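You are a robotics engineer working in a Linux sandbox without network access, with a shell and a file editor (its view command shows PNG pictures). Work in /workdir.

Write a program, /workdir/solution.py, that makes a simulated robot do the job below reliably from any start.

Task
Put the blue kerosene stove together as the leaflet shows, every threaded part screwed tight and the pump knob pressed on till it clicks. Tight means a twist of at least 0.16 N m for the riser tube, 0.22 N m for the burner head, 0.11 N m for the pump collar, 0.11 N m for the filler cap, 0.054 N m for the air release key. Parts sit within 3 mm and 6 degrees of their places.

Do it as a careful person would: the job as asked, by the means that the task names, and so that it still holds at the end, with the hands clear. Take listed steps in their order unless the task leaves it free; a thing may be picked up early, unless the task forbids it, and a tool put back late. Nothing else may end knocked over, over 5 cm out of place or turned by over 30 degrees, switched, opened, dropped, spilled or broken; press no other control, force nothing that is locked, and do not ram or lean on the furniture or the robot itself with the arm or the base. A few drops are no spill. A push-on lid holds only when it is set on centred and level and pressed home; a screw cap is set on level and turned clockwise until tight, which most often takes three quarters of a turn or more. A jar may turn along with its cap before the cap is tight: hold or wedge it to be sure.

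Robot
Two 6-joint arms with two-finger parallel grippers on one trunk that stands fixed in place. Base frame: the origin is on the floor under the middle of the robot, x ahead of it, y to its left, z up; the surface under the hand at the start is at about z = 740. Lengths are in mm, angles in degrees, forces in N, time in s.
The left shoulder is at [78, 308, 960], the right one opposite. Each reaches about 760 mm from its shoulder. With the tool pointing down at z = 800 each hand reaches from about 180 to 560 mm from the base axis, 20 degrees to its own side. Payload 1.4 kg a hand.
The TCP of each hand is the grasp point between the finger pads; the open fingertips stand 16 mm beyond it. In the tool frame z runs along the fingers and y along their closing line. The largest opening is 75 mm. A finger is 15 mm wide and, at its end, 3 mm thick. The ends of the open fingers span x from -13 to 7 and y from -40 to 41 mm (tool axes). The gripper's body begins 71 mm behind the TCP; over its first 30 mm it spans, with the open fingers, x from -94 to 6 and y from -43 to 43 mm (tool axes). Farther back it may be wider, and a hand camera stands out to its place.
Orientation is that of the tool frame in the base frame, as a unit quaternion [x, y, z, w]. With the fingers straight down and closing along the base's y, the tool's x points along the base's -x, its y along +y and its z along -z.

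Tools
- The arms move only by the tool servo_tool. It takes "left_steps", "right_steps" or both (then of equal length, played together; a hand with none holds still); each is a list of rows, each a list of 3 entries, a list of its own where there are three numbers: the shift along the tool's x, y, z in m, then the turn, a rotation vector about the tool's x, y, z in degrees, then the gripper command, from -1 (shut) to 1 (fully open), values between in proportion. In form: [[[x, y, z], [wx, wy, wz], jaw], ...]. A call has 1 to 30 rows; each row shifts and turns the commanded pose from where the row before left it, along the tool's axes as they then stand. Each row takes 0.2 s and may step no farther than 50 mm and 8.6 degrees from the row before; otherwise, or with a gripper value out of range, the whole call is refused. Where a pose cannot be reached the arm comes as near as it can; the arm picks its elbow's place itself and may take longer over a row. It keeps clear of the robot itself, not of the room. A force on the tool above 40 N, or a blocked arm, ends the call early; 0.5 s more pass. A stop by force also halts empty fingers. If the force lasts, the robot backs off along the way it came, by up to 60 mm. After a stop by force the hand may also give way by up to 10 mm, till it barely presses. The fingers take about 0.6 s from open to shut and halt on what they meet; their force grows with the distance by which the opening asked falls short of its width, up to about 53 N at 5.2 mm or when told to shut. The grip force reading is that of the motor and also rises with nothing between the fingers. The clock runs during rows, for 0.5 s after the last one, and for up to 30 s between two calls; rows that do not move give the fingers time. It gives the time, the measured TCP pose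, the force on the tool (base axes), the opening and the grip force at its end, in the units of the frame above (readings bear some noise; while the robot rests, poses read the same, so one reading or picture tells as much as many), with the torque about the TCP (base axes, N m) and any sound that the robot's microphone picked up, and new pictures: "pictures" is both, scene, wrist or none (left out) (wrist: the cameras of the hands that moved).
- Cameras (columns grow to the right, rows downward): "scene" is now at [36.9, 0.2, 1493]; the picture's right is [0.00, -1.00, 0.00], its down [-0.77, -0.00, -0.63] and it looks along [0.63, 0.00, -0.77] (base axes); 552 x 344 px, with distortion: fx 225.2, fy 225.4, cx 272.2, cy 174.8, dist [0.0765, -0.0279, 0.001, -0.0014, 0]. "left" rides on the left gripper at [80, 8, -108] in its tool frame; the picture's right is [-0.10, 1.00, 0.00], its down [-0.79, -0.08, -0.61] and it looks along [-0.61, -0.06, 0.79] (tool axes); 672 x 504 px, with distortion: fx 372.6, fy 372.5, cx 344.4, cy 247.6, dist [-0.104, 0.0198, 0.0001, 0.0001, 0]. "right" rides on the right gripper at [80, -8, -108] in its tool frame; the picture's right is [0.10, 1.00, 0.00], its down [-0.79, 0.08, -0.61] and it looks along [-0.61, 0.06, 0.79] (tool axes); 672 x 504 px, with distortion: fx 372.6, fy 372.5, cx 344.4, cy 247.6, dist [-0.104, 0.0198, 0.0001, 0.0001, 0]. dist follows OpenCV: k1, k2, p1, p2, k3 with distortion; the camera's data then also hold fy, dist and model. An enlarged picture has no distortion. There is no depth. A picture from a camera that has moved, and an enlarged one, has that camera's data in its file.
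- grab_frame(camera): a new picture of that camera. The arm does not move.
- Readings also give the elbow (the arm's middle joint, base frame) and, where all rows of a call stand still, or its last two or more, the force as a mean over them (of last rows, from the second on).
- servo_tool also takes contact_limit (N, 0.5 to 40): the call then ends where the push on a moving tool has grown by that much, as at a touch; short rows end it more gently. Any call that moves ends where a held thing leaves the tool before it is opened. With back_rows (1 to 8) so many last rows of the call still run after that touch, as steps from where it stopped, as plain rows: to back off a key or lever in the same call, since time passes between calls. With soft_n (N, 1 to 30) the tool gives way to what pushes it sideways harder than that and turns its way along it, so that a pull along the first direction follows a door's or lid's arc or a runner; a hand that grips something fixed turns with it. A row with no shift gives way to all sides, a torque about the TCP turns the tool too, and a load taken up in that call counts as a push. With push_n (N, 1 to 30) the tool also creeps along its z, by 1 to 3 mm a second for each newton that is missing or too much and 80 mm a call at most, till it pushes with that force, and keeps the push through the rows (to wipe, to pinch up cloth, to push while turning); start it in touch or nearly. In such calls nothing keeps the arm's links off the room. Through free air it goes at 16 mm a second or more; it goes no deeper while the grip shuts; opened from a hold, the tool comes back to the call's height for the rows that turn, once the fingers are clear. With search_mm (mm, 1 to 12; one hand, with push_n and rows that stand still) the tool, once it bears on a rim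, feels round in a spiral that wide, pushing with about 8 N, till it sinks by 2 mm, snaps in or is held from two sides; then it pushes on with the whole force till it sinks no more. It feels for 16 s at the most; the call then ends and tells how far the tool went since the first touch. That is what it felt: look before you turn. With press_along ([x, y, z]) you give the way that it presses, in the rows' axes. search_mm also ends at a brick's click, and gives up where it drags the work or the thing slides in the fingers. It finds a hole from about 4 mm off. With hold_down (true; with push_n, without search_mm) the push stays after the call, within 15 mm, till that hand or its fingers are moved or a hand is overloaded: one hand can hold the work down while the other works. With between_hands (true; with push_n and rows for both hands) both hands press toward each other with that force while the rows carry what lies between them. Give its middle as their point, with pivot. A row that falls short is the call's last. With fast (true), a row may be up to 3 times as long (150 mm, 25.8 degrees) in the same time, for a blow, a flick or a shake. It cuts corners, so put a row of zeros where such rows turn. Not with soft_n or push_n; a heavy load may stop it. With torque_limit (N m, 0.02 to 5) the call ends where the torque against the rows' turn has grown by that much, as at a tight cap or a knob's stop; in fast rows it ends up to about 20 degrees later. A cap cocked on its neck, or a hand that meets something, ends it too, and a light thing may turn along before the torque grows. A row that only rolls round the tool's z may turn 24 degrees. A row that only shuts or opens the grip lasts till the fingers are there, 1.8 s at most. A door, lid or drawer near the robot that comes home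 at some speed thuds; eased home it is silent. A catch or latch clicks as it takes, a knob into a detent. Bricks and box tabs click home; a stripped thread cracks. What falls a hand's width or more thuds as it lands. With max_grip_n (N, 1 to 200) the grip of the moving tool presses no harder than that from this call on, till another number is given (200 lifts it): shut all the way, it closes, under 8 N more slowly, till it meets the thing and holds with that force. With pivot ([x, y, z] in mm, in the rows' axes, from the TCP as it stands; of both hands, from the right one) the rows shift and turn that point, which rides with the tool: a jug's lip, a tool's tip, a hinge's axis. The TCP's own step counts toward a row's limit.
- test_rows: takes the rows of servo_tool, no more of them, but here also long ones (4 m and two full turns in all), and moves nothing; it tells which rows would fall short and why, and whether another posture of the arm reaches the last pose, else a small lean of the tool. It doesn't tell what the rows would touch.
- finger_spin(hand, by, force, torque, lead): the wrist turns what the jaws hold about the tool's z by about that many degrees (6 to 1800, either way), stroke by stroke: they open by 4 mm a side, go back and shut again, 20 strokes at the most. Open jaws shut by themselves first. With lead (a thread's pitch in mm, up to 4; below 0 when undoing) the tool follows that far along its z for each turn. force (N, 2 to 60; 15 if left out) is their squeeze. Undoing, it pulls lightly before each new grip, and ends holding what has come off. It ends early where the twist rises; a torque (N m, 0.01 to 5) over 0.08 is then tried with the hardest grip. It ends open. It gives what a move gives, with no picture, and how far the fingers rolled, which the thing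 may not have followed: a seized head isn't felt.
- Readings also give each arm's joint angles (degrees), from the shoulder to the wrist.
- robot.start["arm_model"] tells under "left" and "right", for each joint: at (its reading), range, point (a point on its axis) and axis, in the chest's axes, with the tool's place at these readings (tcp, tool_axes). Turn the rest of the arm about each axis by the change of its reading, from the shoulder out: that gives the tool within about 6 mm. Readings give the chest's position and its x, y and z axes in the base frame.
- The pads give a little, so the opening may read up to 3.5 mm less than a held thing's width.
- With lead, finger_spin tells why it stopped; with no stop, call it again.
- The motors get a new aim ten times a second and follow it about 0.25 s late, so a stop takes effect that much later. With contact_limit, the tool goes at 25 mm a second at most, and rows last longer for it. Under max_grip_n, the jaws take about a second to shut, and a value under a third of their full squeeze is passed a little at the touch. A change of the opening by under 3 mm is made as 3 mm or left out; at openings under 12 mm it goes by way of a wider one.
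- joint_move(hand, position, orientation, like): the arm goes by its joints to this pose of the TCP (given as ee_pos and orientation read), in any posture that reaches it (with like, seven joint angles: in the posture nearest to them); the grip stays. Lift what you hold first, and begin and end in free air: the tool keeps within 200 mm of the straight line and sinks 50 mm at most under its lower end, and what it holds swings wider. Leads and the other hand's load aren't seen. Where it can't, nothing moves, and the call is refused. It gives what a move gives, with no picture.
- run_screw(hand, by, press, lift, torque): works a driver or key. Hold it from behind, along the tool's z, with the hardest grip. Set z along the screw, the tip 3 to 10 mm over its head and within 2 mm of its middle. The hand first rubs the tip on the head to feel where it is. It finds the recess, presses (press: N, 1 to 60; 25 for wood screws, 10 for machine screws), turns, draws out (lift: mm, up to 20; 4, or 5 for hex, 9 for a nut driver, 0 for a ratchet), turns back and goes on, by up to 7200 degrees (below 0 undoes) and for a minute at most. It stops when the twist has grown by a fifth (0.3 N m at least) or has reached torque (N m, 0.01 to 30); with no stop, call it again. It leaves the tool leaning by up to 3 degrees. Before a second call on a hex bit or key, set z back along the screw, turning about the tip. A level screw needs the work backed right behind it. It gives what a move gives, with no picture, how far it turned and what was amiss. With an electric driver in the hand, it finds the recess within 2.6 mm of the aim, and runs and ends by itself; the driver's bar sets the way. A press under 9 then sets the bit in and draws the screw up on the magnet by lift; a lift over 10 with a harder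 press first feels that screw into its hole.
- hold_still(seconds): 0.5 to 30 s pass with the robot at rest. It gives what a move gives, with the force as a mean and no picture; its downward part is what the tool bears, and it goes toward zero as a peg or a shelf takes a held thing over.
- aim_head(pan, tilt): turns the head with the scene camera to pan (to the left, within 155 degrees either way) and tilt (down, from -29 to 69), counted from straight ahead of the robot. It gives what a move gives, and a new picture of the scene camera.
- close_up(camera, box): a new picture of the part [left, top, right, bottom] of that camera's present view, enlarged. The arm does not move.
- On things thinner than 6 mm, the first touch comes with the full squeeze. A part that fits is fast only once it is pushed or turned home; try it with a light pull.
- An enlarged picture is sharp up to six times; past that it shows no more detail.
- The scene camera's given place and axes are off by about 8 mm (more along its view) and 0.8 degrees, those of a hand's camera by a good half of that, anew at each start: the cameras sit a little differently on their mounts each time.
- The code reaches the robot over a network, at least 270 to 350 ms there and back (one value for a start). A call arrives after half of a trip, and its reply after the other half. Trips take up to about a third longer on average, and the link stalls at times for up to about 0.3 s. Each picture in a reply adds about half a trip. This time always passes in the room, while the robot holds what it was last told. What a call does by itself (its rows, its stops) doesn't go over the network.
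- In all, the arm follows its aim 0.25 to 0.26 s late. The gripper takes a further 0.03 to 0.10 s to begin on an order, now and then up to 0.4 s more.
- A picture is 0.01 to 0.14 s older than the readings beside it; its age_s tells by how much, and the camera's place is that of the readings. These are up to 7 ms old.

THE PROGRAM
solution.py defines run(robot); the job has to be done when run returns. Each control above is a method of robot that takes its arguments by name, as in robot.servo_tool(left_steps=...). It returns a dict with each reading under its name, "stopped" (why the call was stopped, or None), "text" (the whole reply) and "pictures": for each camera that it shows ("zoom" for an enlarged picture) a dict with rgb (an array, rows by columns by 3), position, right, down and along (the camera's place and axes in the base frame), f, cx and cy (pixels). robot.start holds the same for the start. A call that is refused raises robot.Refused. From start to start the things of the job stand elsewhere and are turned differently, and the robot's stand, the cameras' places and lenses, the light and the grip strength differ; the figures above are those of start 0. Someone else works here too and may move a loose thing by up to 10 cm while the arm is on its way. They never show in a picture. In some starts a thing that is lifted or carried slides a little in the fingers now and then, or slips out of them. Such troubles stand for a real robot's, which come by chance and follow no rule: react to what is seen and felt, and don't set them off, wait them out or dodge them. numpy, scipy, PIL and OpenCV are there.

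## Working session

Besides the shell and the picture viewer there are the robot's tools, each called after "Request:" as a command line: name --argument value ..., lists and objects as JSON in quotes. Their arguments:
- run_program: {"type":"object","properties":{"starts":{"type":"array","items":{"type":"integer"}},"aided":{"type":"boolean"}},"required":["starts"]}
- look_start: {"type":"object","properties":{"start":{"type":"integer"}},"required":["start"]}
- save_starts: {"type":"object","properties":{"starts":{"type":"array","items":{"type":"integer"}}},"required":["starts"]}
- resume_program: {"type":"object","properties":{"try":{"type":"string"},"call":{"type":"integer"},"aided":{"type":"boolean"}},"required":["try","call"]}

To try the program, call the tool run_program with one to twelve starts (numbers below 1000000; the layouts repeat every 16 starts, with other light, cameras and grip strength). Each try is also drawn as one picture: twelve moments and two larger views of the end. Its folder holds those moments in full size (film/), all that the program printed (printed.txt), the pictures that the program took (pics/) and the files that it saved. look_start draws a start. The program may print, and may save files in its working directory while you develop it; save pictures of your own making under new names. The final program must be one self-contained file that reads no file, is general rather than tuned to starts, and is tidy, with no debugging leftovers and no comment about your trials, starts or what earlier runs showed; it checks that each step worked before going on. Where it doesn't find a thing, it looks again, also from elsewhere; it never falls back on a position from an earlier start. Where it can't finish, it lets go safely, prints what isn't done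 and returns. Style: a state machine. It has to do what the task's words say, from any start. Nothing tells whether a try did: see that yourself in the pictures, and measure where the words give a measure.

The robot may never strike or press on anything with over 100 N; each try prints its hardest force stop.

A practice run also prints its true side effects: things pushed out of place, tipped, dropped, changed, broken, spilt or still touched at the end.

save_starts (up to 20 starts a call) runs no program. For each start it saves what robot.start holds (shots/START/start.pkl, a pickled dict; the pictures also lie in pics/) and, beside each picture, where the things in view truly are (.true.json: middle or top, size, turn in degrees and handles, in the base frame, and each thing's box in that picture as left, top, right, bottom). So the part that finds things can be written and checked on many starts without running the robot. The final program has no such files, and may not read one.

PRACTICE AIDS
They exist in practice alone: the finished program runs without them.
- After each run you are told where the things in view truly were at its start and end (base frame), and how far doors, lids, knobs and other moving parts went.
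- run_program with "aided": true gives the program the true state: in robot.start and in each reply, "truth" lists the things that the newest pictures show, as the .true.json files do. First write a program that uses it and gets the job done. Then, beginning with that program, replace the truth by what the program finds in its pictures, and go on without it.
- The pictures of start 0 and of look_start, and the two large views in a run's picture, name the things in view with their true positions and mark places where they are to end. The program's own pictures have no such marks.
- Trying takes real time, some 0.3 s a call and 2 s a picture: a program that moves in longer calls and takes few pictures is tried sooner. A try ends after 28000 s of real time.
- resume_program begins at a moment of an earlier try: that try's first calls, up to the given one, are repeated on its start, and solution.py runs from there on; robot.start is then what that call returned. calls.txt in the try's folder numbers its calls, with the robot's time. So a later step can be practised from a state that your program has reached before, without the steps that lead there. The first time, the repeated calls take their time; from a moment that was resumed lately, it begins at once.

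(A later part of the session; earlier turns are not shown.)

```bash
cd /workdir; cat src/e_arm.py
```

```text
from d_chain import *

SIDES = {'left': 1, 'right': -1}
STIFFNESS = vec(80, 80, 80, 10, 10, 10) * 1000 * math.pi / 180
USUAL_FRICTION = vec(0.4, 1.5, 1.3, 1.1, 1.05, 0.8)
TREMBLE = vec(0.5, 1.7, -1.3, 1.1, 1.0, 0.8)
TRAILING = vec(0, 0, 0, 0.4, 0.4, 0.4)
SHOULDER_ONLY, WRIST_ONLY = vec(0, 1, 0, 0, 0, 0), vec(0, 0, 0, 1, 1, 0)


def read_pose(reply, side):
    return pose(reply[side + '_ee_pos'], Rotation.from_quat(reply[side + '_orientation']).as_matrix())


class Drive:
    """Moves the joints of one arm along given paths, leading each joint by the friction that it has shown."""

    def __init__(self, robot, side):
        self.robot, self.side, self.sign = robot, side, SIDES[side]
        model = robot.start['arm_model'][side]
        self.base = vec(*model['point'][0][:2], model['point'][1][2]) + robot.start['chest position']
        self.joints = None
        self.play = np.zeros(6)
        self.read(robot.start)
        self.halt()
        self.sag, self.friction = vec(0, 0, -0.5, 0.3, 0, 0), USUAL_FRICTION.copy()
        self.jaw, self.adrift = 75.0, False

    def read(self, reply):
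        self.reply = reply
        angles = np.array(reply[self.side + '_joint angles'])[[0, 1, 3, 4, 5, 6]] - vec(0, 0, 0, 0, 90, 0)
        angles *= vec(-self.sign, 1, 1, 1, self.sign, -self.sign)
        tool = tool_at(self.base, angles)
        shifts, axes = joint_twists(self.base, angles, tool[:3, 3])
        slopes = np.vstack([np.radians(shifts.T) * 0.5, axes.T * 0.8, np.eye(6)])
        gap = twist_between(tool, read_pose(reply, self.side)) * vec(0.5, 0.5, 0.5, 0.8, 0.8, 0.8)
        joints = angles + np.linalg.lstsq(slopes, np.r_[gap, np.zeros(6)], rcond=None)[0]
        if self.joints is not None:
            self.play = np.clip(self.play + (joints - self.joints) / 0.15, -1, 1)
        self.joints = joints
        self.width = reply[self.side + '_grip_width']

    def load_for(self, joints, force, torque=(0, 0, 0)):
        """By how much the motors must lead for the tool to give this force (N) and torque (N m)."""
        shifts, axes = joint_twists(self.base, joints, tool_at(self.base, joints)[:3, 3])
        return (shifts @ force + axes @ torque * 1000) / STIFFNESS

    def force_for(self, shift):
        """The force that would move the free tool by shift."""
        shifts, _ = joint_twists(self.base, self.joints, tool_at(self.base, self.joints)[:3, 3])
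        return np.linalg.solve(np.radians(shifts.T / STIFFNESS) @ shifts, shift)

    def orders(self, path):
        """Motor orders that take the joints along path; each joint is led by its friction, the way it has to go."""
        orders, at, before = [], self.joints, self.joints
        for index, joints in enumerate(path):
            moving = abs(joints - at) > 0.04
            self.way = np.where(moving, np.sign(joints - at), self.way)
            pace = (joints - before) * TRAILING * (index < len(path) - 1)
            orders.append(joints + self.sag + self.way * self.friction + pace)
            at, before = np.where(moving, joints, at), joints
        return orders

    def rows(self, orders, jaw=None, counts=None, fast=False):
        rows = []
        self.jaw = self.jaw if jaw is None else jaw
        orders = np.clip(orders, LOWEST - 3.5, HIGHEST + 3.5)
        for order, count in zip(orders, self.row_counts(orders, fast) if counts is None else counts):
            for part in np.linspace(self.order, order, count + 1)[1:]:
                aim = tool_at(self.base, part)
                step = twist_between(np.eye(4), inverse(self.aim) @ aim)
                rows.append([(step[:3] / 1000).tolist(), step[3:].tolist(), float(np.clip(self.jaw / 37.5 - 1, -1, 1))])
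                self.aim = aim
            self.order = order
        return rows

    def row_counts(self, orders, fast=False):
        aims = [self.aim] + [tool_at(self.base, order) for order in orders]
        steps = [twist_between(*pair) / (3 if fast else 1) for pair in zip(aims, aims[1:])]
        return [int(max(norm(step[:3]) / 45, norm(step[3:]) / 8)) + 1 for step in steps]

    def send(self, rows, **options):
        return play_rows({self: rows}, **options)

    def jump(self, joints):
        """Go to joints by the robot's own planning, which also sets the commanded pose anew."""
        tool = tool_at(self.base, joints)
        self.read(self.robot.joint_move(hand=self.side, position=tool[:3, 3].tolist(),
                                        orientation=Rotation.from_matrix(tool[:3, :3]).as_quat().tolist(),
                                        like=list(self.reply[self.side + '_joint angles'])))
        self.order, self.aim, self.way, self.adrift = joints, tool, np.zeros(6), False

    def anchor(self):
        """Get the commanded pose in hand again, after the robot has changed it by itself."""
        try:
            self.jump(np.clip(self.joints + self.sag, LOWEST - 3.5, HIGHEST + 3.5))
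        except self.robot.Refused as refusal:
            DEV.say('anchor refused', str(refusal)[:150])  # dev
            self.adrift = True

    def halt(self):
        self.order, self.aim, self.way = self.joints, tool_at(self.base, self.joints), np.zeros(6)

    def follow(self, path, jaw=None, fast=False):
        """Go along a path through free air, and learn from where the joints come to rest."""
        start = self.joints
        before = ([start] + path)[-2]
        easing = [0.25 * before + 0.75 * path[-1]] if abs(path[-1] - before).max() > 1.5 else []
        orders = self.orders(path[:-1] + easing + path[-1:])
        if self.send(self.rows(orders + orders[-1:], jaw, fast=fast), fast=fast):
            miss = np.clip(path[-1] - self.joints, -1.5, 1.5) * (abs(self.joints - start) > 0.5)
            self.sag += 0.4 * miss
            self.friction = np.clip(self.friction + 0.3 * miss * self.way, 0.4 * USUAL_FRICTION, 1.6 * USUAL_FRICTION)

    def press(self, path, force, fast=False):
        """Go along a path on which the tool may meet something, and end pressing down with force."""
        orders = self.orders(path + path[-1:])
        shares = np.ones(len(orders)) if fast else ramp(np.arange(len(orders)), len(orders) - 3, len(orders) - 1)
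        load = self.load_for(path[-1], -force * UP)
        return self.send(self.rows([order + share * load for order, share in zip(orders, shares)], fast=fast), fast=fast)

    def point_wrist(self, joints):
        """Move the shoulder, then bring the wrist up to its angles from below; the other joints rest."""
        rest = self.joints + self.sag
        move = (joints - self.joints) * SHOULDER_ONLY
        ahead, lead = (joints - self.joints) * WRIST_ONLY, self.friction * WRIST_ONLY
        lifted = rest + move + np.sign(move) * self.friction
        back = np.minimum(ahead, 0) - 0.5 * WRIST_ONLY - lead
        orders = [lifted + self.way * lead] * bool(move.any())
        orders += [lifted + wrist for wrist in (back, back, ahead + lead - 0.3 * WRIST_ONLY, ahead + lead, ahead + lead)]
        self.send(self.rows(orders + [rest + move + ahead + 0.4 * lead]))
        self.sag += 0.8 * np.clip(joints - self.joints, -0.6, 0.6) * WRIST_ONLY
        self.way = 0.4 * WRIST_ONLY

    def land(self, joints, force):
        """Lower the shoulder alone to its angle, and on till the tool would press with force."""
        start = self.order + (self.joints + self.sag + 0.8 * self.friction - self.order) * SHOULDER_ONLY
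        end = self.order + (joints + self.sag + self.friction - self.order) * SHOULDER_ONLY
        self.send(self.rows([start, (start + end) / 2, end, end + self.load_for(joints, -force * UP)]))
        self.way[1] = 1

    def stir(self, force):
        """Urge the tool sideways with this force in all directions in turn, keeping its downward push."""
        middle = self.order - self.way * self.friction * WRIST_ONLY
        loads = [self.load_for(self.joints, force * toward(angle)) for angle in range(0, 540, 60)]
        orders = [middle + load + np.tanh(load / (0.3 * force)) * self.friction * WRIST_ONLY for load in loads]
        self.send(self.rows(orders + [middle]))
        self.way *= 1 - WRIST_ONLY

    def creep(self, joints):
        """Make up for the little by which the joints have missed."""
        miss, lead = joints - self.joints, self.order - self.joints - self.sag
        onward = np.sign(miss) * lead > 0.6 * self.friction
        order = np.where(onward, self.order + miss, joints + self.sag + 0.9 * np.sign(miss) * self.friction)
        order = np.where(abs(miss) > 0.1, order, self.order)
        self.way = np.where(abs(miss) > 0.1, np.sign(miss), self.way)
        self.send(self.rows([order, order]))

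    def settle(self, joints):
        """Come to rest at joints with a fading tremble, which takes the joints through their friction."""
        swings = np.linspace(3.5, 1, 10) * (-1) ** np.arange(10) * np.r_[0.5, np.ones(8), 0.5]
        orders = [joints + self.sag + swing * TREMBLE for swing in np.r_[swings, 0]]
        self.send(self.rows(orders, fast=True), fast=True)
        self.way = np.zeros(6)
        self.sag += 0.7 * np.clip(joints - self.joints, -1, 1)


def play_rows(rows_of, **options):
    """Play the rows of one arm or of both together; False if a stop has ended them."""
    robot, count = next(iter(rows_of)).robot, max(len(rows) for rows in rows_of.values())
    for first in range(0, count, 30):
        reply = robot.servo_tool(**{arm.side + '_steps': rows[first:first + 30] for arm, rows in rows_of.items()},
                                 **options)
        cut_short = reply['stopped'] or next((key for key in reply if 'out of reach' in key), None)
        for arm in rows_of:
            arm.read(reply)
            if cut_short:
                arm.halt()
            if cut_short or arm.adrift and first + 30 >= count:
                arm.anchor()
        if cut_short:
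            return False
    return True
```

```bash
cd /workdir; cat src/k_fitting.py src/l_job.py xp1.py
```

```text
from j_skills import *


# ---------------------------------------------------------------------------
# Fitting a held part to the stove
# ---------------------------------------------------------------------------

SEARCH_GRID = pixel_grid((0, 0), 20, 0.2)


def likeliest_offset(misses, sight, slack):
    """Where a part most likely goes in, counted from where it is seen to, given the offsets at which it did not."""
    spread = (SEARCH_GRID @ sight[:2] / 0.7) ** 2 + (SEARCH_GRID @ (-sight[1], sight[0]) / 0.5) ** 2
    odds = (1 + spread / 3) ** -2.5
    for miss in misses:
        odds *= 1 - 0.9 * np.exp(-(np.linalg.norm(SEARCH_GRID - miss[:2], axis=-1) / slack) ** 4)
    odds = cv2.GaussianBlur(odds, (0, 0), slack / 0.4)
    return np.r_[SEARCH_GRID.reshape(-1, 2)[odds.argmax()], 0]


class Fitting:
    """The work of one hand on one part at its seat; goal is where the part has to go, as last measured."""

    def __init__(self, grasp, seat):
        self.hand, self.part, self.width, self.seat = grasp.hand, grasp.thing, grasp.width, seat
        self.bench = self.hand.bench
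        goals = seatings(self.hand, self.part, seat, self.part.local, self.width)
        if not goals:
            raise Trouble(f'the seat of the {seat.kind.name} is out of reach')
        step = seat.kind.period or 15
        self.span = min(15 * (len(goals) - 1), 210) // step * step
        self.goal = goals[int(len(goals) - 1 - self.span / 15) // 2 if seat.torque else 0]
        self.grip = self.taken = self.part.local
        self.sight = None

    def tool(self, height, turned=0.0, aside=0 * UP):
        return shifted(self.goal @ flat_pose(height * UP, -turned), aside) @ inverse(self.grip)

    @property
    def foot(self):
        return apply(self.hand.frame, self.grip[:3, 3])

    @property
    def offset(self):
        """Where the part's foot is, counted from its seat."""
        return self.foot - self.goal[:3, 3]

    def measure(self, resting=None):
        """Find the part and the tank in the same pictures; resting is the height at which it is known to touch."""
        hand, tank = self.hand, self.bench.tank
        check_hold(hand, self.width)
        wide, near = hand.look(), hand.look(self.part.place + 5 * UP, 1.8 if self.part.kind.reach > 45 else 2.2)
        if not hand.inspect([wide, near], self.taken):
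            raise Trouble(f'the {self.part.kind.name} does not show in the fingers')
        self.grip, yaw = self.part.local, yaw_of(self.goal) - yaw_of(tank.frame)
        fit = self.bench.sight_tank([wide, near])
        if not fit:
            raise Trouble('the tank is not in sight')
        seen = hand.frame @ inverse(wide.tool) @ fit.frame
        self.goal = seen @ flat_pose(self.seat.local[:3, 3], yaw)
        line = self.foot - apply(hand.frame @ inverse(wide.tool), wide.eye)
        self.sight = unit(line * (1, 1, 0))
        self.note('measured')  # dev
        if resting is not None and abs(self.offset[2] - resting) < 2:
            self.goal = shifted(self.goal, 0.7 * (self.offset[2] - resting) * line / line[2])

    def note(self, word):  # dev
        DEV.say(word, self.offset, lean_of(self.hand.frame @ self.grip), self.hand.width, DEV.truth(self.part.kind.name, self.seat.local[:2, 3]))  # dev

    def hover(self):
        self.hand.travel(self.tool(self.seat.clear + HOVER))
        self.measure()

    def lower(self, height, force, step=3.0):
        self.hand.press(self.hand.line(self.tool(height), step), force)
        self.note(f'lower {height:.0f} {force}')  # dev

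    def poise(self, height, aside=0 * UP):
        """Go just above a height, such that the shoulder alone can bring the part down to it."""
        hand = self.hand
        joints = hand.joints_for(self.tool(height, 0, aside))
        above = joints - SHOULDER_ONLY * self.lift_for(joints, 8)
        hand.follow(hand.line(hand.tool_for(above), 8)[:-1] + [above])
        self.note('poised')  # dev

    def lift_for(self, joints, height):
        """The shoulder's turn that lifts the part by height."""
        return math.degrees(height / -joint_twists(self.hand.base, joints, self.foot)[0][1, 2])

    def peck(self, height, aside):
        """Set the part down at a height and stir it lightly; returns where it landed, or None if it sank in."""
        hand, target = self.hand, self.goal[:3, 3] + aside + height * UP
        for _ in range(4):
            joints = hand.fine_joints(self.grip[:3, 3], target)
            above, low = joints.copy(), self.offset[2] < height + 2
            above[1] = joints[1] - self.lift_for(joints, 5) if low else hand.joints[1]
            hand.point_wrist(above)
            wrist = (hand.fine_joints(self.grip[:3, 3], target) - hand.joints) * WRIST_ONLY
            DEV.say('  wrist', wrist[3:5], self.offset[2] - height)  # dev
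            if norm(wrist) < 0.11 and self.offset[2] > height + 1:
                break
        hand.land(joints, 2.5)
        landed = self.foot
        self.note('  landed')  # dev
        if self.offset[2] > height - 2:
            hand.stir(0.6)
            self.note('  stirred')  # dev
        return landed if self.offset[2] > height - 2 else None

    def enter(self, height, aside=0 * UP, tries=9):
        """Find the way in at the height where the part meets its mate."""
        self.poise(height, aside)
        misses = []
        for count in range(tries):
            mouth = self.goal[:3, 3] + aside
            shift = likeliest_offset([miss - mouth for miss in misses], self.sight, self.seat.slack)
            DEV.say(' peck', count, shift[:2])  # dev
            misses.append(self.peck(height, aside + shift))
            if misses[-1] is None:
                return True
            if count % 3 == 0:
                self.measure(height)
                if self.offset[2] < height - 2:
                    return True
        return False

    def stroke(self, height, force, start, end, again=True):
        """Turn the part about the seat's axis, again after a new grip; returns the twist that holds it back (N m)."""
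        hand = self.hand
        forth = [hand.joints_for(self.tool(height, angle)) for angle in np.linspace(start, end, int((end - start) / 21) + 2)]
        back = forth[-2::-1] + forth[:1] if again else []
        orders = hand.orders(back + forth[1:] + forth[-1:])
        rows = []
        if again:
            rows += hand.rows([hand.joints + hand.sag])
            rows += hand.rows([hand.order], min(2 * self.part.kind.radius + 14, OPEN))
            rows += hand.rows(orders[:len(back)], fast=True)
        rows += hand.rows([hand.order], 0)
        rows += hand.rows([order + hand.load_for(order, -force * UP) for order in orders[len(back):]], fast=True)
        hand.send(rows, fast=True, max_grip_n=self.squeeze)
        return (forth[-1] - hand.joints)[5] * STIFFNESS[5] / 1000

    def leave(self):
        """Let go, back away and see whether the part sits in its place."""
        hand, part, bench = self.hand, self.part, self.bench
        yaw = yaw_of(hand.frame @ self.grip) - yaw_of(bench.tank.frame)
        part.local, part.carrier = flat_pose(self.seat.local[:3, 3], yaw), bench.tank
        hand.let_go(max(self.width, 2 * part.kind.radius * bool(self.seat.torque)) + 14)
        withdraw(hand, 45)
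        hand.send(hand.rows([hand.order] * 2, OPEN), max_grip_n=200)
        wide, near = hand.look(), hand.look(apply(part.frame, part.kind.middle), 1.5 if part.kind.reach > 45 else 2.2)
        tank = bench.sight_tank([wide, near])
        if tank:
            others = wide.gripper + [(thing.kind.shapes, tank.frame @ inverse(bench.tank.frame) @ thing.frame)
                                     for thing in bench.things if thing is not part]
            fit = fit_body([wide, near], part.kind.shapes, tank.frame @ part.local, [1, 1, 4, 2, 2, 15], 8, TABLE, others)
            DEV.say('SITS', part.kind.name, twist_between(part.local, inverse(tank.frame) @ fit.frame), fit.support, DEV.truth(part.kind.name, part.local[:2, 3]))  # dev
from k_fitting import *


# ---------------------------------------------------------------------------
# The job, as a state machine
# ---------------------------------------------------------------------------

SEATS = [Seat(RISER, pose(30.7 * UP), 7.5, torque=0.16),
         Seat(CUP, pose(76 * UP), 11.7),
         Seat(HEAD, pose(78 * UP), 9.5, torque=0.22),
         Seat(INNER_CAP, pose(110.7 * UP), 13.3),
         Seat(OUTER_CAP, pose(110.7 * UP), 7.6, clear=18),
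         *(Seat(LEG, SOCKETS[index] @ pose(-33.8 * UP), 33.8, 0.6) for index in (0, 2, 1)),
         Seat(RING, pose(153.4 * UP), 10.5, 2.0),
         Seat(FILLER_CAP, pose(NECK - 10 * UP), 10, torque=0.11),
         Seat(KEY, pose(NECK + 6.8 * UP), 7.2, torque=0.054),
         Seat(PLUNGER, pose(BARREL - 62 * UP), 62, 0.6),
         Seat(COLLAR, pose(BARREL - 10 * UP), 10, torque=0.11, clear=50),
         Seat(KNOB, pose(BARREL + 25 * UP), 12)]


class Job:
    def __init__(self, robot):
        self.bench = Bench(robot)
        self.left, self.right = self.hands = [Hand(robot, side, self.bench) for side in SIDES]
        self.seats = list(SEATS)

    def use(self, hand):
        """Get the other hand out of this one's way."""
        for other in self.hands:
            if other is not hand:
                other.park()
        return hand

    def survey(self):
        for hand in self.hands:
            hand.jump(hand.parking)
        for aim in HEAD_AIMS:
            self.bench.survey(aim)
            if self.bench.rack and len(self.bench.loose) == len(LOOSE_KINDS):
                return self.calibrate
        return self.calibrate

    def look_round(self, hand, views):
        point = apply(self.bench.tank.frame, TANK.middle)
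        for distance, roll, lean, pitch in views:
            if self.use(hand).visit(point, distance, roll, lean, pitch):
                view = hand.look()
                self.bench.sight_tank([view])
                self.bench.refresh(view)

    def calibrate(self):
        before = self.bench.tank.frame
        for hand in self.hands:
            hand.travel(pose((330, hand.sign * 300, 985), tool_axes(0)), 50)
            hand.find_fingers(hand.look())
            point = apply(self.bench.tank.frame, TANK.middle)
            for distance, roll in ((330, 0), (300, -hand.sign * 50)):
                if self.use(hand).visit(point, distance, roll):
                    self.bench.sight_tank([hand.look()])
        self.bench.realign(before)
        return self.clear_way

    def relay(self, part, taker, keep_off=np.zeros((0, 4))):
        for _ in range(4):
            plan = relay_plan(self.hands, part, taker, keep_off)
            if not plan:
                raise Trouble(f'the {part.kind.name} is out of reach')
            self.use(plan[0].hand)
            if sight_before_grasp(plan[0]):
                take(plan[0])
                return put_down(*plan)

    def clear_way(self):
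        self.haul, in_way = haul_plan(self.bench, *self.hands)
        DEV.say('haul', self.haul.at(1)[:2, 3], self.haul.bow, [part.kind.name for part in in_way])  # dev
        if not in_way:
            return self.move_tank
        part = min(in_way, key=lambda part: norm(part.place - self.right.base))
        self.relay(part, self.left if part.kind is RING else self.right, self.haul.swept)
        return self.clear_way

    def move_tank(self):
        grip_tank(self.bench, self.haul)
        drag_tank(self.bench, self.haul)
        release_tank(self.hands)
        for hand in self.hands:
            self.look_round(hand, ((270, -80, 0, 0), (250, 0, 0, 10), (270, 80, 0, 0)))
        DEV.say('tank', self.bench.tank.place, yaw_of(self.bench.tank.frame), DEV.truth('tank'))  # dev
        return self.fetch if norm(self.bench.tank.place - self.haul.at(1)[:3, 3]) < 20 else self.clear_way

    def fetch(self):
        if not self.seats:
            return None
        seat, bench = self.seats[0], self.bench
        DEV.say('=====', seat.kind.name)  # dev
        parts = [leg for leg in bench.legs if leg.carrier is bench.rack] if seat.kind is LEG else [bench.parts[seat.kind]]
        grasp = next(filter(None, (grasp_for_seat(self.hands, part, seat) for part in parts)), None)
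        if not grasp:
            self.relay(parts[0], self.left if seat.kind is RING else self.right)
            return self.fetch
        self.use(grasp.hand)
        if not sight_before_grasp(grasp):
            return self.fetch
        take(grasp)
        self.grasp = grasp
        return self.fit

    def fit(self):
        fitting = Fitting(self.grasp, self.seats[0])
        fitting.hover()
        fitting.insert()
        if fitting.seat.torque:
            fitting.screw()
        fitting.leave()
        self.seats.pop(0)
        return self.fetch


def run(robot):
    robot = DEV.begin(robot)  # dev
    job = Job(robot)
    state = job.survey
    while state:
        try:
            state = state()
        except Exception as trouble:  # dev
            import traceback; DEV.say('TROUBLE', repr(trouble), '' if isinstance(trouble, Trouble) else traceback.format_exc())  # dev
            if state not in (job.fetch, job.fit): break  # dev
            for hand in job.hands:  # dev
                if hand.held: hand.held.set(pose((0, 0, 0))); hand.go(shifted(hand.frame, 30 * UP)); hand.travel(pose((260, hand.sign * 520, 800), tool_axes(hand.sign * 40)))  # dev
                hand.let_go(OPEN); withdraw(hand)  # dev
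            job.seats.pop(0); state = job.fetch  # dev
import traceback, devlog
GROUP={208:'A',212:'A',218:'B',220:'B',210:'L',216:'L',221:'L',215:'F',223:'F',211:'P',213:'P',217:'P',0:'A',4:'B',2:'L',7:'F',3:'P'}
def feel(f,height,aside):
    hand=f.hand
    hand.place_at(f.tool(height+4,0,aside),f.grip[:3,3],1.5,6); f.note(' feel from')
    hand.send(hand.rows([hand.joints+hand.sag]))
    r=hand.robot.servo_tool(**{hand.side+'_steps':hand.rows([hand.order]*3)},push_n=8,search_mm=4,press_along=(hand.frame[:3,:3].T@-UP).tolist())
    hand.read(r); hand.halt(); f.note(' FELT'); hand.anchor(); f.note(' anchored')
    return f.offset[2]<height-2
def out(f,height,aside=0*UP):
    f.hand.go(shifted(f.hand.frame,(height+9-f.offset[2])*UP),step=6); f.note(' out')
def trials(f,height,aside=0*UP):
    ok=f.enter(height,aside); DEV.say('RESULT peck',f.part.kind.name,ok)
    if ok:
        f.measure(); centre=f.offset*(1,1,0)
    else: centre=aside
    across=np.cross(UP,f.sight)
    for d in (1.1*across,-1.6*across,-1.1*f.sight) if ok else ():
        out(f,height); f.poise(height,centre); m=f.peck(height,centre+d); DEV.say('RESULT capture',f.part.kind.name,d[:2],m is None)
    for d in (0*UP,2.5*toward(DEV.start*70)):
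        out(f,height); DEV.say('RESULT feel',f.part.kind.name,d[:2],feel(f,height,centre+d))
    out(f,height); f.measure()
def get_in(f,height,aside=0*UP):
    ok=f.enter(height,aside); DEV.say('RESULT peck',f.part.kind.name,ok)
    if not ok:
        out(f,height); ok=feel(f,height,aside); DEV.say('RESULT feel after',ok)
    if not ok: out(f,height); raise Trouble('no way in')
def screw(f,wreck):
    hand,seat=f.hand,f.seat
    f.squeeze={RISER:10,HEAD:8,KEY:10}.get(seat.kind,8); top=f.offset[2]; hits=0
    for n in range(13):
        h=max(top-(n+.5)*f.span/360*1.2,0) if n<2 else max(min(h,f.offset[2]+1.5),f.offset[2]-1.5)-.3
        tw=f.stroke(h,2.0 if n<2 else .5,0,f.span,n>0); f.note(f' stroke {n} {h:.1f} tw {tw:.2f} grip {hand.reply[hand.side+"_grip_force"]}')
        if tw>.13: break
    h=f.offset[2]; at=f.span
    # back off along the stroke with open fingers, then raise the twist in steps
    hand.let_go(2*seat.kind.radius+14)
    t=DEV.truth(seat.kind.name,seat.local[:2,3]); back=f.span
    if seat.kind.period and t!='-':
        yaw=t[4]+yaw_of(f.bench.tank.frame)-yaw_of(f.goal); at=(-yaw)%seat.kind.period
    else: at=0
    hand.follow([hand.joints_for(f.tool(h,a)) for a in np.linspace(f.span,at,10)[1:]],fast=True)
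    hand.shut(max_grip_n=200); f.note(' gripped'); r0=hand.joints[5]; f.squeeze=200
    top=(1.6 if wreck else 1.8*seat.torque+.03); T=.06
    for n in range(22):
        o=hand.order.copy(); o[5]=hand.joints[5]+hand.sag[5]+hand.friction[5]+T/.1745+.3
        hand.send(hand.rows([o,o])); tw=(hand.order-hand.joints-hand.sag-hand.friction)[5]*.1745
        DEV.say(f' twist {tw:.2f} rolled {hand.joints[5]-r0:.1f} w {hand.width}',DEV.truth(seat.kind.name,seat.local[:2,3])[2:],DEV.truth('tank')[2:3])
        if tw>top or abs(hand.joints[5]-r0)>100: break
        T=max(tw,0)*1.3+.12
def ask(job,seat):
    bench=job.bench
    for _ in range(5):
        parts=[leg for leg in bench.legs if leg.carrier is bench.rack] if seat.kind is LEG else [bench.parts[seat.kind]]
        grasp=next(filter(None,(grasp_for_seat(job.hands,part,seat) for part in parts)),None)
        if not grasp: job.relay(parts[0],job.left if seat.kind is RING else job.right); continue
        job.use(grasp.hand)
        if sight_before_grasp(grasp): take(grasp); return grasp
    raise Trouble('no grasp')
def see_rod(job,hand):
    bench=job.bench; rod=bench.parts[PLUNGER]; t=DEV.truth(PLUNGER.name,BARREL[:2])
    if t!='-' and t[3]>125: rod.local=pose((*BARREL[:2],t[3]-99))
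    for roll in (-50,50):
        if job.use(hand).visit(apply(bench.tank.frame,BARREL+20*UP),210,roll,0,20):
            wide=hand.look(); near=hand.look(apply(bench.tank.frame,BARREL+20*UP),2.5); tank=bench.sight_tank([wide,near])
            if tank:
                others=wide.gripper+[(TANK.shapes,tank.frame)]
                fit=fit_body([wide,near],PLUNGER.shapes,tank.frame@rod.local,[.3,.3,2,3,3,.01],8,TABLE,others)
                rod.local=inverse(tank.frame)@fit.frame; DEV.say('rod',apply(rod.local,99*UP)-BARREL,fit.support,fit.count,DEV.truth(PLUNGER.name,BARREL[:2]))
    return apply(rod.local,99*UP)
def do(job,seat,trial=False,wreck=False):
    bench=job.bench; kind=seat.kind; DEV.say('=====',kind.name)
    try:
        if kind in (COLLAR,KNOB): top=see_rod(job,job.right)
        if kind is COLLAR: seat.clear=top[2]-seat.local[2,3]
        if kind is KNOB: seat.local=pose(top-12*UP)
        if kind is KEY:
            t=DEV.truth(FILLER_CAP.name,NECK[:2])
            if t!='-': seat.local[2,3]=t[2]+16.8; bench.parts[FILLER_CAP].local[2,3]=t[2]
        f=Fitting(ask(job,seat),seat); hand=f.hand; f.hover()
        if kind is COLLAR:
            aside=bench.tank.frame[:3,:3]@((top-BARREL)*(1,1,0)); get_in(f,seat.clear-11,aside); f.lower(seat.entry+9,0)
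        if trial: trials(f,seat.entry)
        get_in(f,seat.entry)
        if kind is KNOB:
            f.measure(); q=hand.joints.copy(); last=0
            for F in (4,8,12,16,20,25,30,35):
                hand.send(hand.rows([q+hand.sag+hand.load_for(q,-x*UP) for x in np.linspace(last,F,4)[1:]])); last=F
                f.note(f' press {F} {hand.reply[hand.side+"_wrist_force"]}')
                if hand.reply.get('heard') or hand.reply['stopped']: break
            hand.send(hand.rows(np.linspace(hand.order,hand.joints+hand.sag,6)[1:]))
        else:
            f.lower(-4 if kind is PLUNGER else 0,2.0,4)
            if f.offset[2]>1.5: hand.stir(1.2); f.note(' stir')
            if not trial and kind is not PLUNGER: f.measure()
        if seat.torque: screw(f,wreck)
        f.leave()
        return True
    except Exception as trouble:
        DEV.say('TROUBLE',repr(trouble),'' if isinstance(trouble,Trouble) else traceback.format_exc())
        for hand in job.hands:
            if hand.held:
                hand.go(shifted(hand.frame,45*UP)); hand.travel(pose((260,hand.sign*520,800+hand.held.kind.height),tool_axes(hand.sign*40))); hand.held.set(pose((0,0,0)))
            hand.send(hand.rows([hand.order]*2,OPEN),max_grip_n=200)
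def run(robot):
    devlog.Log.limit=720; robot=DEV.begin(robot); job=Job(robot); state=job.survey; S={s.kind:s for s in SEATS}; g=GROUP[DEV.start]
    try:
        for _ in range(14):
            if state==job.fetch: break
            try: state=state()
            except Lost as lost: DEV.say('LOST',repr(lost)); state=job.survey if state!=job.move_tank else job.clear_way
        DEV.say(robot.test_rows(right_steps=[[[0,0,0],[0,0,0],1]])['text'][:300]) if DEV.start==208 else None
        w=DEV.start%2==1
        if g=='A': do(job,S[RISER],True) and do(job,S[CUP],True) and do(job,S[HEAD],False,True)
        if g=='B': do(job,S[RISER]) and do(job,S[CUP]) and do(job,S[HEAD],DEV.start==218) and do(job,S[INNER_CAP]) and do(job,S[OUTER_CAP],True)
        if g=='L': all([do(job,s,i==2) for i,s in enumerate(SEATS[5:8])]) and do(job,S[RING])
        if g=='F': do(job,S[FILLER_CAP],True) and do(job,S[KEY],True,True)
        if g=='P': do(job,S[PLUNGER],DEV.start!=211) and do(job,S[COLLAR],False,DEV.start==217) and do(job,S[KNOB])
    except devlog.Cut: DEV.say('CUT')
    except Exception: DEV.say(traceback.format_exc())
```

```bash
cd /workdir; cat src/h_hand.py src/f_belief.py src/d_chain.py
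```

```text
from g_bench import *


# ---------------------------------------------------------------------------
# An arm with its gripper and camera
# ---------------------------------------------------------------------------

ARM_ERRORS = {'offsets': ([0] * 6, [1, 1, 1, 2.5, 2.5, 2.5]),
              'backlash': ([0.19, 0.02, 0.02, 0.1, 0.15, 0.08], [0.05] * 6),
              'droop': ([0] * 6, [0.01, 0.5, 0.5, 0.5, 0.5, 0.5]),
              'tool': ([0] * 6, [4, 4, 4, 1.5, 1.5, 1.5]),
              'base': ([0] * 6, [4, 4, 3, 0.4, 0.4, 0.7])}
CLEAR_SIGHT = unit(vec(-0.3, -0.02, 1))
OPEN = 75.0
PINCH = vec(-1, 0, 8)


class Hand(Drive):
    """Poses here are where the tool truly is, as far as the belief tells."""

    def __init__(self, robot, side, bench):
        self.bench, self.belief = bench, bench.belief
        super().__init__(robot, side)
        self.unknowns = self.belief.add(*(np.ravel(column) for column in zip(*ARM_ERRORS.values())))
        self.lens = View(robot.start['pictures'][side])
        self.mount = inverse(read_pose(robot.start, side)) @ self.lens.told
        self.fingers = np.eye(4)
        self.parking = joints_for(self.base, pose((250, self.sign * 470, 985), tool_axes(self.sign * 40, 10)))

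    @property
    def held(self):
        return next((thing for thing in self.bench.things if thing.carrier is self), None)

    def model(self, joints, play):
        """The pose of the camera's bracket at this posture, as a function of the unknowns."""
        middle = apply(tool_at(self.base, joints), vec(-44, 0, -100))
        levers = joint_twists(self.base, joints, middle)[0][:, 2] / 300

        def bracket(values):
            offsets, backlash, droop, slant, footing = values[self.unknowns].reshape(5, 6)
            frame = tool_at(self.base, joints + offsets - backlash * play + droop * levers)
            return nudged(frame @ nudged(np.eye(4), slant), footing, self.base)
        return bracket

    def tool_for(self, joints, play=0):
        return self.model(joints, play)(self.belief.values) @ self.fingers

    @property
    def frame(self):
        return self.tool_for(self.joints, self.play)

    def joints_for(self, tool, play=0):
        """The joint readings at which the tool truly has this pose, or comes nearest to it."""
        joints = joints_for(self.base, tool, stretch=True)
        for _ in range(3):
            wanted = tool_at(self.base, joints) @ inverse(self.tool_for(joints, play)) @ tool
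            joints = joints_for(self.base, wanted, stretch=True)
        return joints

    def reaches(self, tool, slack=0.0):
        return (joint_slack(joints_for(self.base, tool, stretch=True)) > -12
                and joint_slack(self.joints_for(tool)) > slack)

    def outline(self, width, kind=None, grip=None):
        """Points (x, y, z, radius) of the gripper and of what it holds, in the tool's frame."""
        points = hull_points(round(width))
        points = np.c_[points, np.zeros(len(points))]
        if kind:
            points = np.vstack([points, np.c_[apply(grip, kind.posts[:, :3]), kind.posts[:, 3]]])
        return points

    def gap(self, tool, outline, posts):
        """The least distance to the posts and the table; fingertips and held parts may come down to the table."""
        points = np.c_[apply(tool, outline[:, :3]), outline[:, 3]]
        allowance = np.where((outline[:, 2] > -20) | (outline[:, 3] > 0), 15, 0)
        return min(gap_between(points, posts), (points[:, 2] + allowance).min() - TABLE)

    def line(self, goal, step=20.0, turning=6.0, start=None):
        start = self.frame if start is None else start
        twist = twist_between(start, goal)
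        count = int(max(norm(twist[:3]) / step, norm(twist[3:]) / turning)) + 1
        return [self.joints_for(nudged(start, twist * part)) for part in np.arange(1, count + 1) / count]

    def raised(self, joints, height):
        """Joints with the tool lifted to height, tipped outward as far as the reach makes that necessary."""
        tool = tool_at(self.base, joints)
        tool[2, 3] = max(height, tool[2, 3])
        for tip in range(0, 50, 4):
            lifted = joints_for(self.base, nudged(tool, np.r_[0, 0, 0, tip * toward(joints[0] - 90)]))
            if joint_slack(lifted) > -1:
                return lifted
        return joints - vec(0, 12, 0, 0, 0, 0)

    def route(self, start, end, width):
        """A path of joints that keeps clear of the things on the table."""
        held = self.held
        outline = self.outline(self.width, held.kind, held.local) if held else self.outline(width)
        posts = self.bench.posts([held])
        ends = [self.tool_for(joints) for joints in (start, end)]
        gaps = [self.gap(tool, outline, posts) for tool in ends]
        best, widest = None, -1e9
        for lift in (None, 0, 30, 60, 100, 150, 210):
            stops = [start, end]
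            if lift is not None:
                height = max(tool[2, 3] for tool in ends) + lift
                stops[1:1] = [self.raised(joints, height) for joints in stops]
            path = [joints for pair in zip(stops, stops[1:]) for joints in self.between(*pair)]
            least = 1e9
            for joints in path:
                tool = self.tool_for(joints)
                wanted = min([28] + [gap + 0.25 * norm(tool[:3, 3] - near[:3, 3]) for gap, near in zip(gaps, ends)])
                least = min(least, self.gap(tool, outline, posts) - wanted + 1)
            if least > widest:
                best, widest = path, least
            if least >= 0:
                break
        DEV.say('tight route', round(widest)) if widest < 0 else None  # dev
        return best

    def between(self, start, end):
        """Joints on the way from start to end, a row apart."""
        tools = [tool_at(self.base, joints) for joints in np.linspace(start, end, 5)]
        steps = [twist_between(*pair) for pair in zip(tools, tools[1:])]
        count = 4 * max(max(norm(step[:3]) / 48, norm(step[3:]) / 13) for step in steps)
        return list(np.linspace(start, end, int(count + 0.97) + 1)[1:])

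    def travel(self, goal, jaw=None):
        """Go to a pose, or to joints, through free air."""
        end = self.joints_for(goal) if goal.ndim == 2 else goal
        path = self.route(self.joints, end, max(self.jaw, jaw or 0))
        self.follow(path + [end], jaw, fast=True)

    def go(self, goal, jaw=None, step=20.0):
        self.follow(self.line(goal, step), jaw)

    def park(self):
        if abs(self.joints - self.parking).max() > 8:
            self.travel(self.parking)

    def exact_joints(self, goal):
        """Joints for a pose near by, allowing for the play that the move there takes up."""
        change = self.joints_for(goal, self.play) - self.joints
        return self.joints_for(goal, np.clip(self.play + change / 0.15, -1, 1))

    def fine_joints(self, point, target):
        """Joints that bring a point of the tool to target by the shoulder and the wrist alone."""
        used = SHOULDER_ONLY + WRIST_ONLY > 0
        joints, play = self.joints.copy(), np.where(used, 1.0, self.play)
        for _ in range(3):
            shifts = joint_twists(self.base, joints, apply(tool_at(self.base, joints), point))[0]
            joints[used] += np.degrees(np.linalg.solve(shifts[used].T, target - apply(self.tool_for(joints, play), point)))
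        return joints

    def miss(self, goal, point):
        """How far a point that rides with the tool is from where the goal would have it."""
        return apply(goal, point) - apply(self.frame, point)

    def place_at(self, goal, point, tolerance, step=8.0):
        """Go straight to a pose near by, and correct till a point of the tool is within tolerance sideways."""
        self.follow(self.line(goal, step)[:-1] + [self.exact_joints(goal)])
        misses = [self.miss(goal, point)]  # dev
        for _ in range(4):
            miss = self.miss(goal, point)
            if norm(miss * (1, 1, 0.5)) < tolerance:
                break
            self.creep(self.exact_joints(goal))
            misses.append(self.miss(goal, point))  # dev
        DEV.say('place_at', misses)  # dev

    def shut(self, **options):
        self.send(self.rows([self.order] * 2, 0), **options)

    def let_go(self, jaw):
        """Open, with the motors' push taken off first."""
        self.send(self.rows([self.joints + self.sag]) + self.rows([self.order] * 2, min(jaw, OPEN)))

    def seeing(self, point, distance, pitch, roll, lean=0.0):
        """A tool pose from which point shows clear of the fingers."""
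        axes = tool_axes(heading(point - self.base), pitch) @ turn([lean, 0, 0]) @ turn([0, 0, roll])
        return pose(point - axes @ (self.mount[:3, 3] + distance * CLEAR_SIGHT), axes)

    def visit(self, point, distance, roll=0.0, lean=0.0, pitch=0):
        """Go where the camera shows point, as upright as the reach allows; False if there is no such place."""
        outline, posts = self.outline(OPEN), self.bench.posts()
        for pitch in range(pitch, 56, 5):
            tool = self.seeing(point, distance, pitch, roll, lean)
            if self.reaches(tool, 2) and self.gap(tool, outline, posts) > 35:
                self.travel(tool, OPEN)
                return True
        return False

    def look(self, at=None, magnify=1.0):
        bracket = self.model(self.joints, self.play)
        self.lens.frame = bracket(self.belief.values) @ self.mount
        if at is None:
            view = View(self.robot.grab_frame(camera=self.side)['pictures'][self.side])
        else:
            view = zoomed(self.robot, self.side, self.lens, at, magnify)
        view.place, view.unknowns = lambda values: bracket(values) @ self.mount, self.unknowns
        view.frame, view.tool = self.lens.frame, self.frame
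        view.gripper = [(gripper_shapes(self.width), view.tool)]
        DEV.view(view, self.bench, self)  # dev
        return view

    def find_fingers(self, view):
        """Measure where the fingers stand before the camera."""
        others = [(gripper_shapes(self.width)[4:], view.tool)] + self.bench.bodies()
        fit = fit_body([view], finger_shapes(self.width), view.tool, [5, 5, 5, 0.01, 0.01, 0.01], 12, TABLE, others)
        DEV.say(self.side, 'fingers', (inverse(view.tool) @ fit.frame)[:3, 3], round(fit.support, 2))  # dev
        if fit.support > 0.6:
            self.fingers = self.fingers @ inverse(view.tool) @ fit.frame
            view.gripper = [(gripper_shapes(self.width), fit.frame)]
        return fit.support > 0.6

    def inspect(self, views, expected):
        """Measure how the held part lies in the fingers; if not about as expected, it may have slid."""
        part, view = self.held, views[0]
        axes = block_diag(view.tool[:3, :3], view.tool[:3, :3])
        others = view.gripper + self.bench.bodies([part])
        swing = 2 if part.kind.reach > 45 else 0.7
        best = None
        for spread, reach in (((2, 0.7, 2, 0.6, swing, 1.5), 6), ((5, 1, 5, 1, 7, 2), 14)):
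            fit = fit_body(views, part.kind.shapes, view.tool @ expected, axes @ np.diag(np.square(spread)) @ axes.T,
                           reach, TABLE, others, apply(view.tool, PINCH))
            DEV.say('in hand', twist_between(expected, inverse(view.tool) @ fit.frame), round(fit.support, 2), fit.count)  # dev
            best = fit if best is None or fit.support > best.support + 0.1 else best
            if best.support > 0.8:
                break
        if best.support > 0.45:
            part.local = inverse(view.tool) @ best.frame
        return best.support > 0.45
from e_arm import *


# ---------------------------------------------------------------------------
# What is known of the arms' and cameras' errors and of the tank's place
# ---------------------------------------------------------------------------

UNMODELLED = np.diag(vec(0.45, 0.45, 0.45, 0.14, 0.14, 0.14) ** 2)


class Belief:
    """Least-squares estimate of all unknowns from the sightings so far."""

    def __init__(self):
        self.values, self.priors, self.spreads = np.zeros(0), np.zeros(0), np.zeros(0)
        self.covariance = np.zeros((0, 0))
        self.sightings = []

    def add(self, priors, spreads):
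        """New unknowns; returns their indices."""
        index = np.arange(len(priors)) + len(self.values)
        self.values, self.priors = np.r_[self.values, priors], np.r_[self.priors, priors]
        self.spreads = np.r_[self.spreads, spreads]
        self.covariance = block_diag(self.covariance, np.diag(np.square(spreads)))
        return index

    def slopes(self, predict, index):
        here = predict(self.values)
        steps = np.eye(len(self.values))[index] * 1e-3
        return np.array([twist_between(here, predict(self.values + step)) for step in steps]).T / 1e-3

    def doubt(self, predict, index):
        slopes = self.slopes(predict, index)
        return slopes @ self.covariance[np.ix_(index, index)] @ slopes.T + UNMODELLED

    def observe(self, predict, index, seen, information):
        """Take in that the pose predict(values) was seen at seen."""
        weight = np.linalg.inv(np.linalg.inv(information + 1e-6 * np.eye(6)) + UNMODELLED)
        self.sightings.append([predict, index, seen, weight, self.slopes(predict, index)])
        for _ in range(3):
            normal = np.diag(self.spreads ** -2.0)
            pull = normal @ (self.priors - self.values)
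            for predict, index, seen, weight, slopes in self.sightings:
                miss = twist_between(predict(self.values), seen)
                trust = slopes.T @ weight / (1 + miss @ weight @ miss / 40)
                normal[np.ix_(index, index)] += trust @ slopes
                pull[index] += trust @ miss
            self.covariance = np.linalg.inv(normal)
            self.values = self.values + self.covariance @ pull
            for sighting in self.sightings[-8:]:
                sighting[4] = self.slopes(*sighting[:2])
from c_search import *


# ---------------------------------------------------------------------------
# Kinematics. Joints: swivel, shoulder, elbow, wrist pitch, wrist yaw, roll
# ---------------------------------------------------------------------------

SHOULDER, UPPER_ARM, FOREARM, WRIST, HAND = vec(20, 0, 0), vec(0, 0, 264), vec(245, 0, 60), 74.0, vec(44, 0, 166.3)
LOWEST, HIGHEST = vec(-140, -80, 24, -84, -84, -114), vec(140, 112, 168, 84, 84, 114)


def link_frames(base, joints):
    """The frames at the six joints and the tool's frame."""
    swivel, shoulder, elbow, pitch, yaw, roll = joints
    frames = [flat_pose(base, swivel)]
    for offset, rotation in ((SHOULDER, turn([0, shoulder, 0])), (UPPER_ARM, turn([0, elbow - 90, 0])),
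                             (FOREARM, turn([0, pitch - 90, 0])), (-UP * WRIST, turn([yaw, 0, 0])),
                             (0 * UP, TOOL_DOWN @ turn([0, 0, roll])), (HAND, None)):
        frames.append(frames[-1] @ pose(offset, rotation))
    return frames


def tool_at(base, joints):
    return link_frames(base, joints)[-1]


def joints_for(base, tool, stretch=False):
    """The joints that give this tool pose, or None where it lies beyond the stretched arm."""
    wrist = apply(tool, -HAND) - base
    swivel = heading(wrist)
    axes = turn([0, 0, -swivel]) @ tool[:3, :3] @ TOOL_DOWN
    tilt = math.atan2(axes[0, 2], axes[2, 2])
    yaw = -math.degrees(math.asin(np.clip(axes[1, 2], -1, 1)))
    roll = -math.degrees(math.atan2(axes[1, 0], axes[1, 1]))
    out, up = math.hypot(*wrist[:2]) + WRIST * math.sin(tilt) - SHOULDER[0], wrist[2] + WRIST * math.cos(tilt)
    upper, fore = norm(UPPER_ARM), norm(FOREARM)
    cosine = (out * out + up * up - upper ** 2 - fore ** 2) / (2 * upper * fore)
    if abs(cosine) > 1 and not stretch:
        return None
    bend = math.acos(np.clip(cosine, -1, 1))
    shoulder = math.degrees(math.atan2(out, up) - math.atan2(fore * math.sin(bend), upper + fore * math.cos(bend)))
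    elbow = math.degrees(bend + math.atan2(FOREARM[2], FOREARM[0]))
    return vec(swivel, shoulder, elbow, math.degrees(tilt) + 180 - shoulder - elbow, yaw, roll)


def joint_slack(joints):
    """How many degrees the joints stand inside their working ranges."""
    return -90.0 if joints is None else float(np.minimum(joints - LOWEST, HIGHEST - joints).min())


def joint_twists(base, joints, point):
    """Per joint, the motion of a point on the tool (mm per radian) and the joint's axis."""
    frames = link_frames(base, joints)
    axes = np.array([frame[:3, column] for frame, column in zip(frames, (2, 1, 1, 1, 0, 2))])
    return np.cross(axes, point - np.array([frame[:3, 3] for frame in frames[:6]])), axes
```

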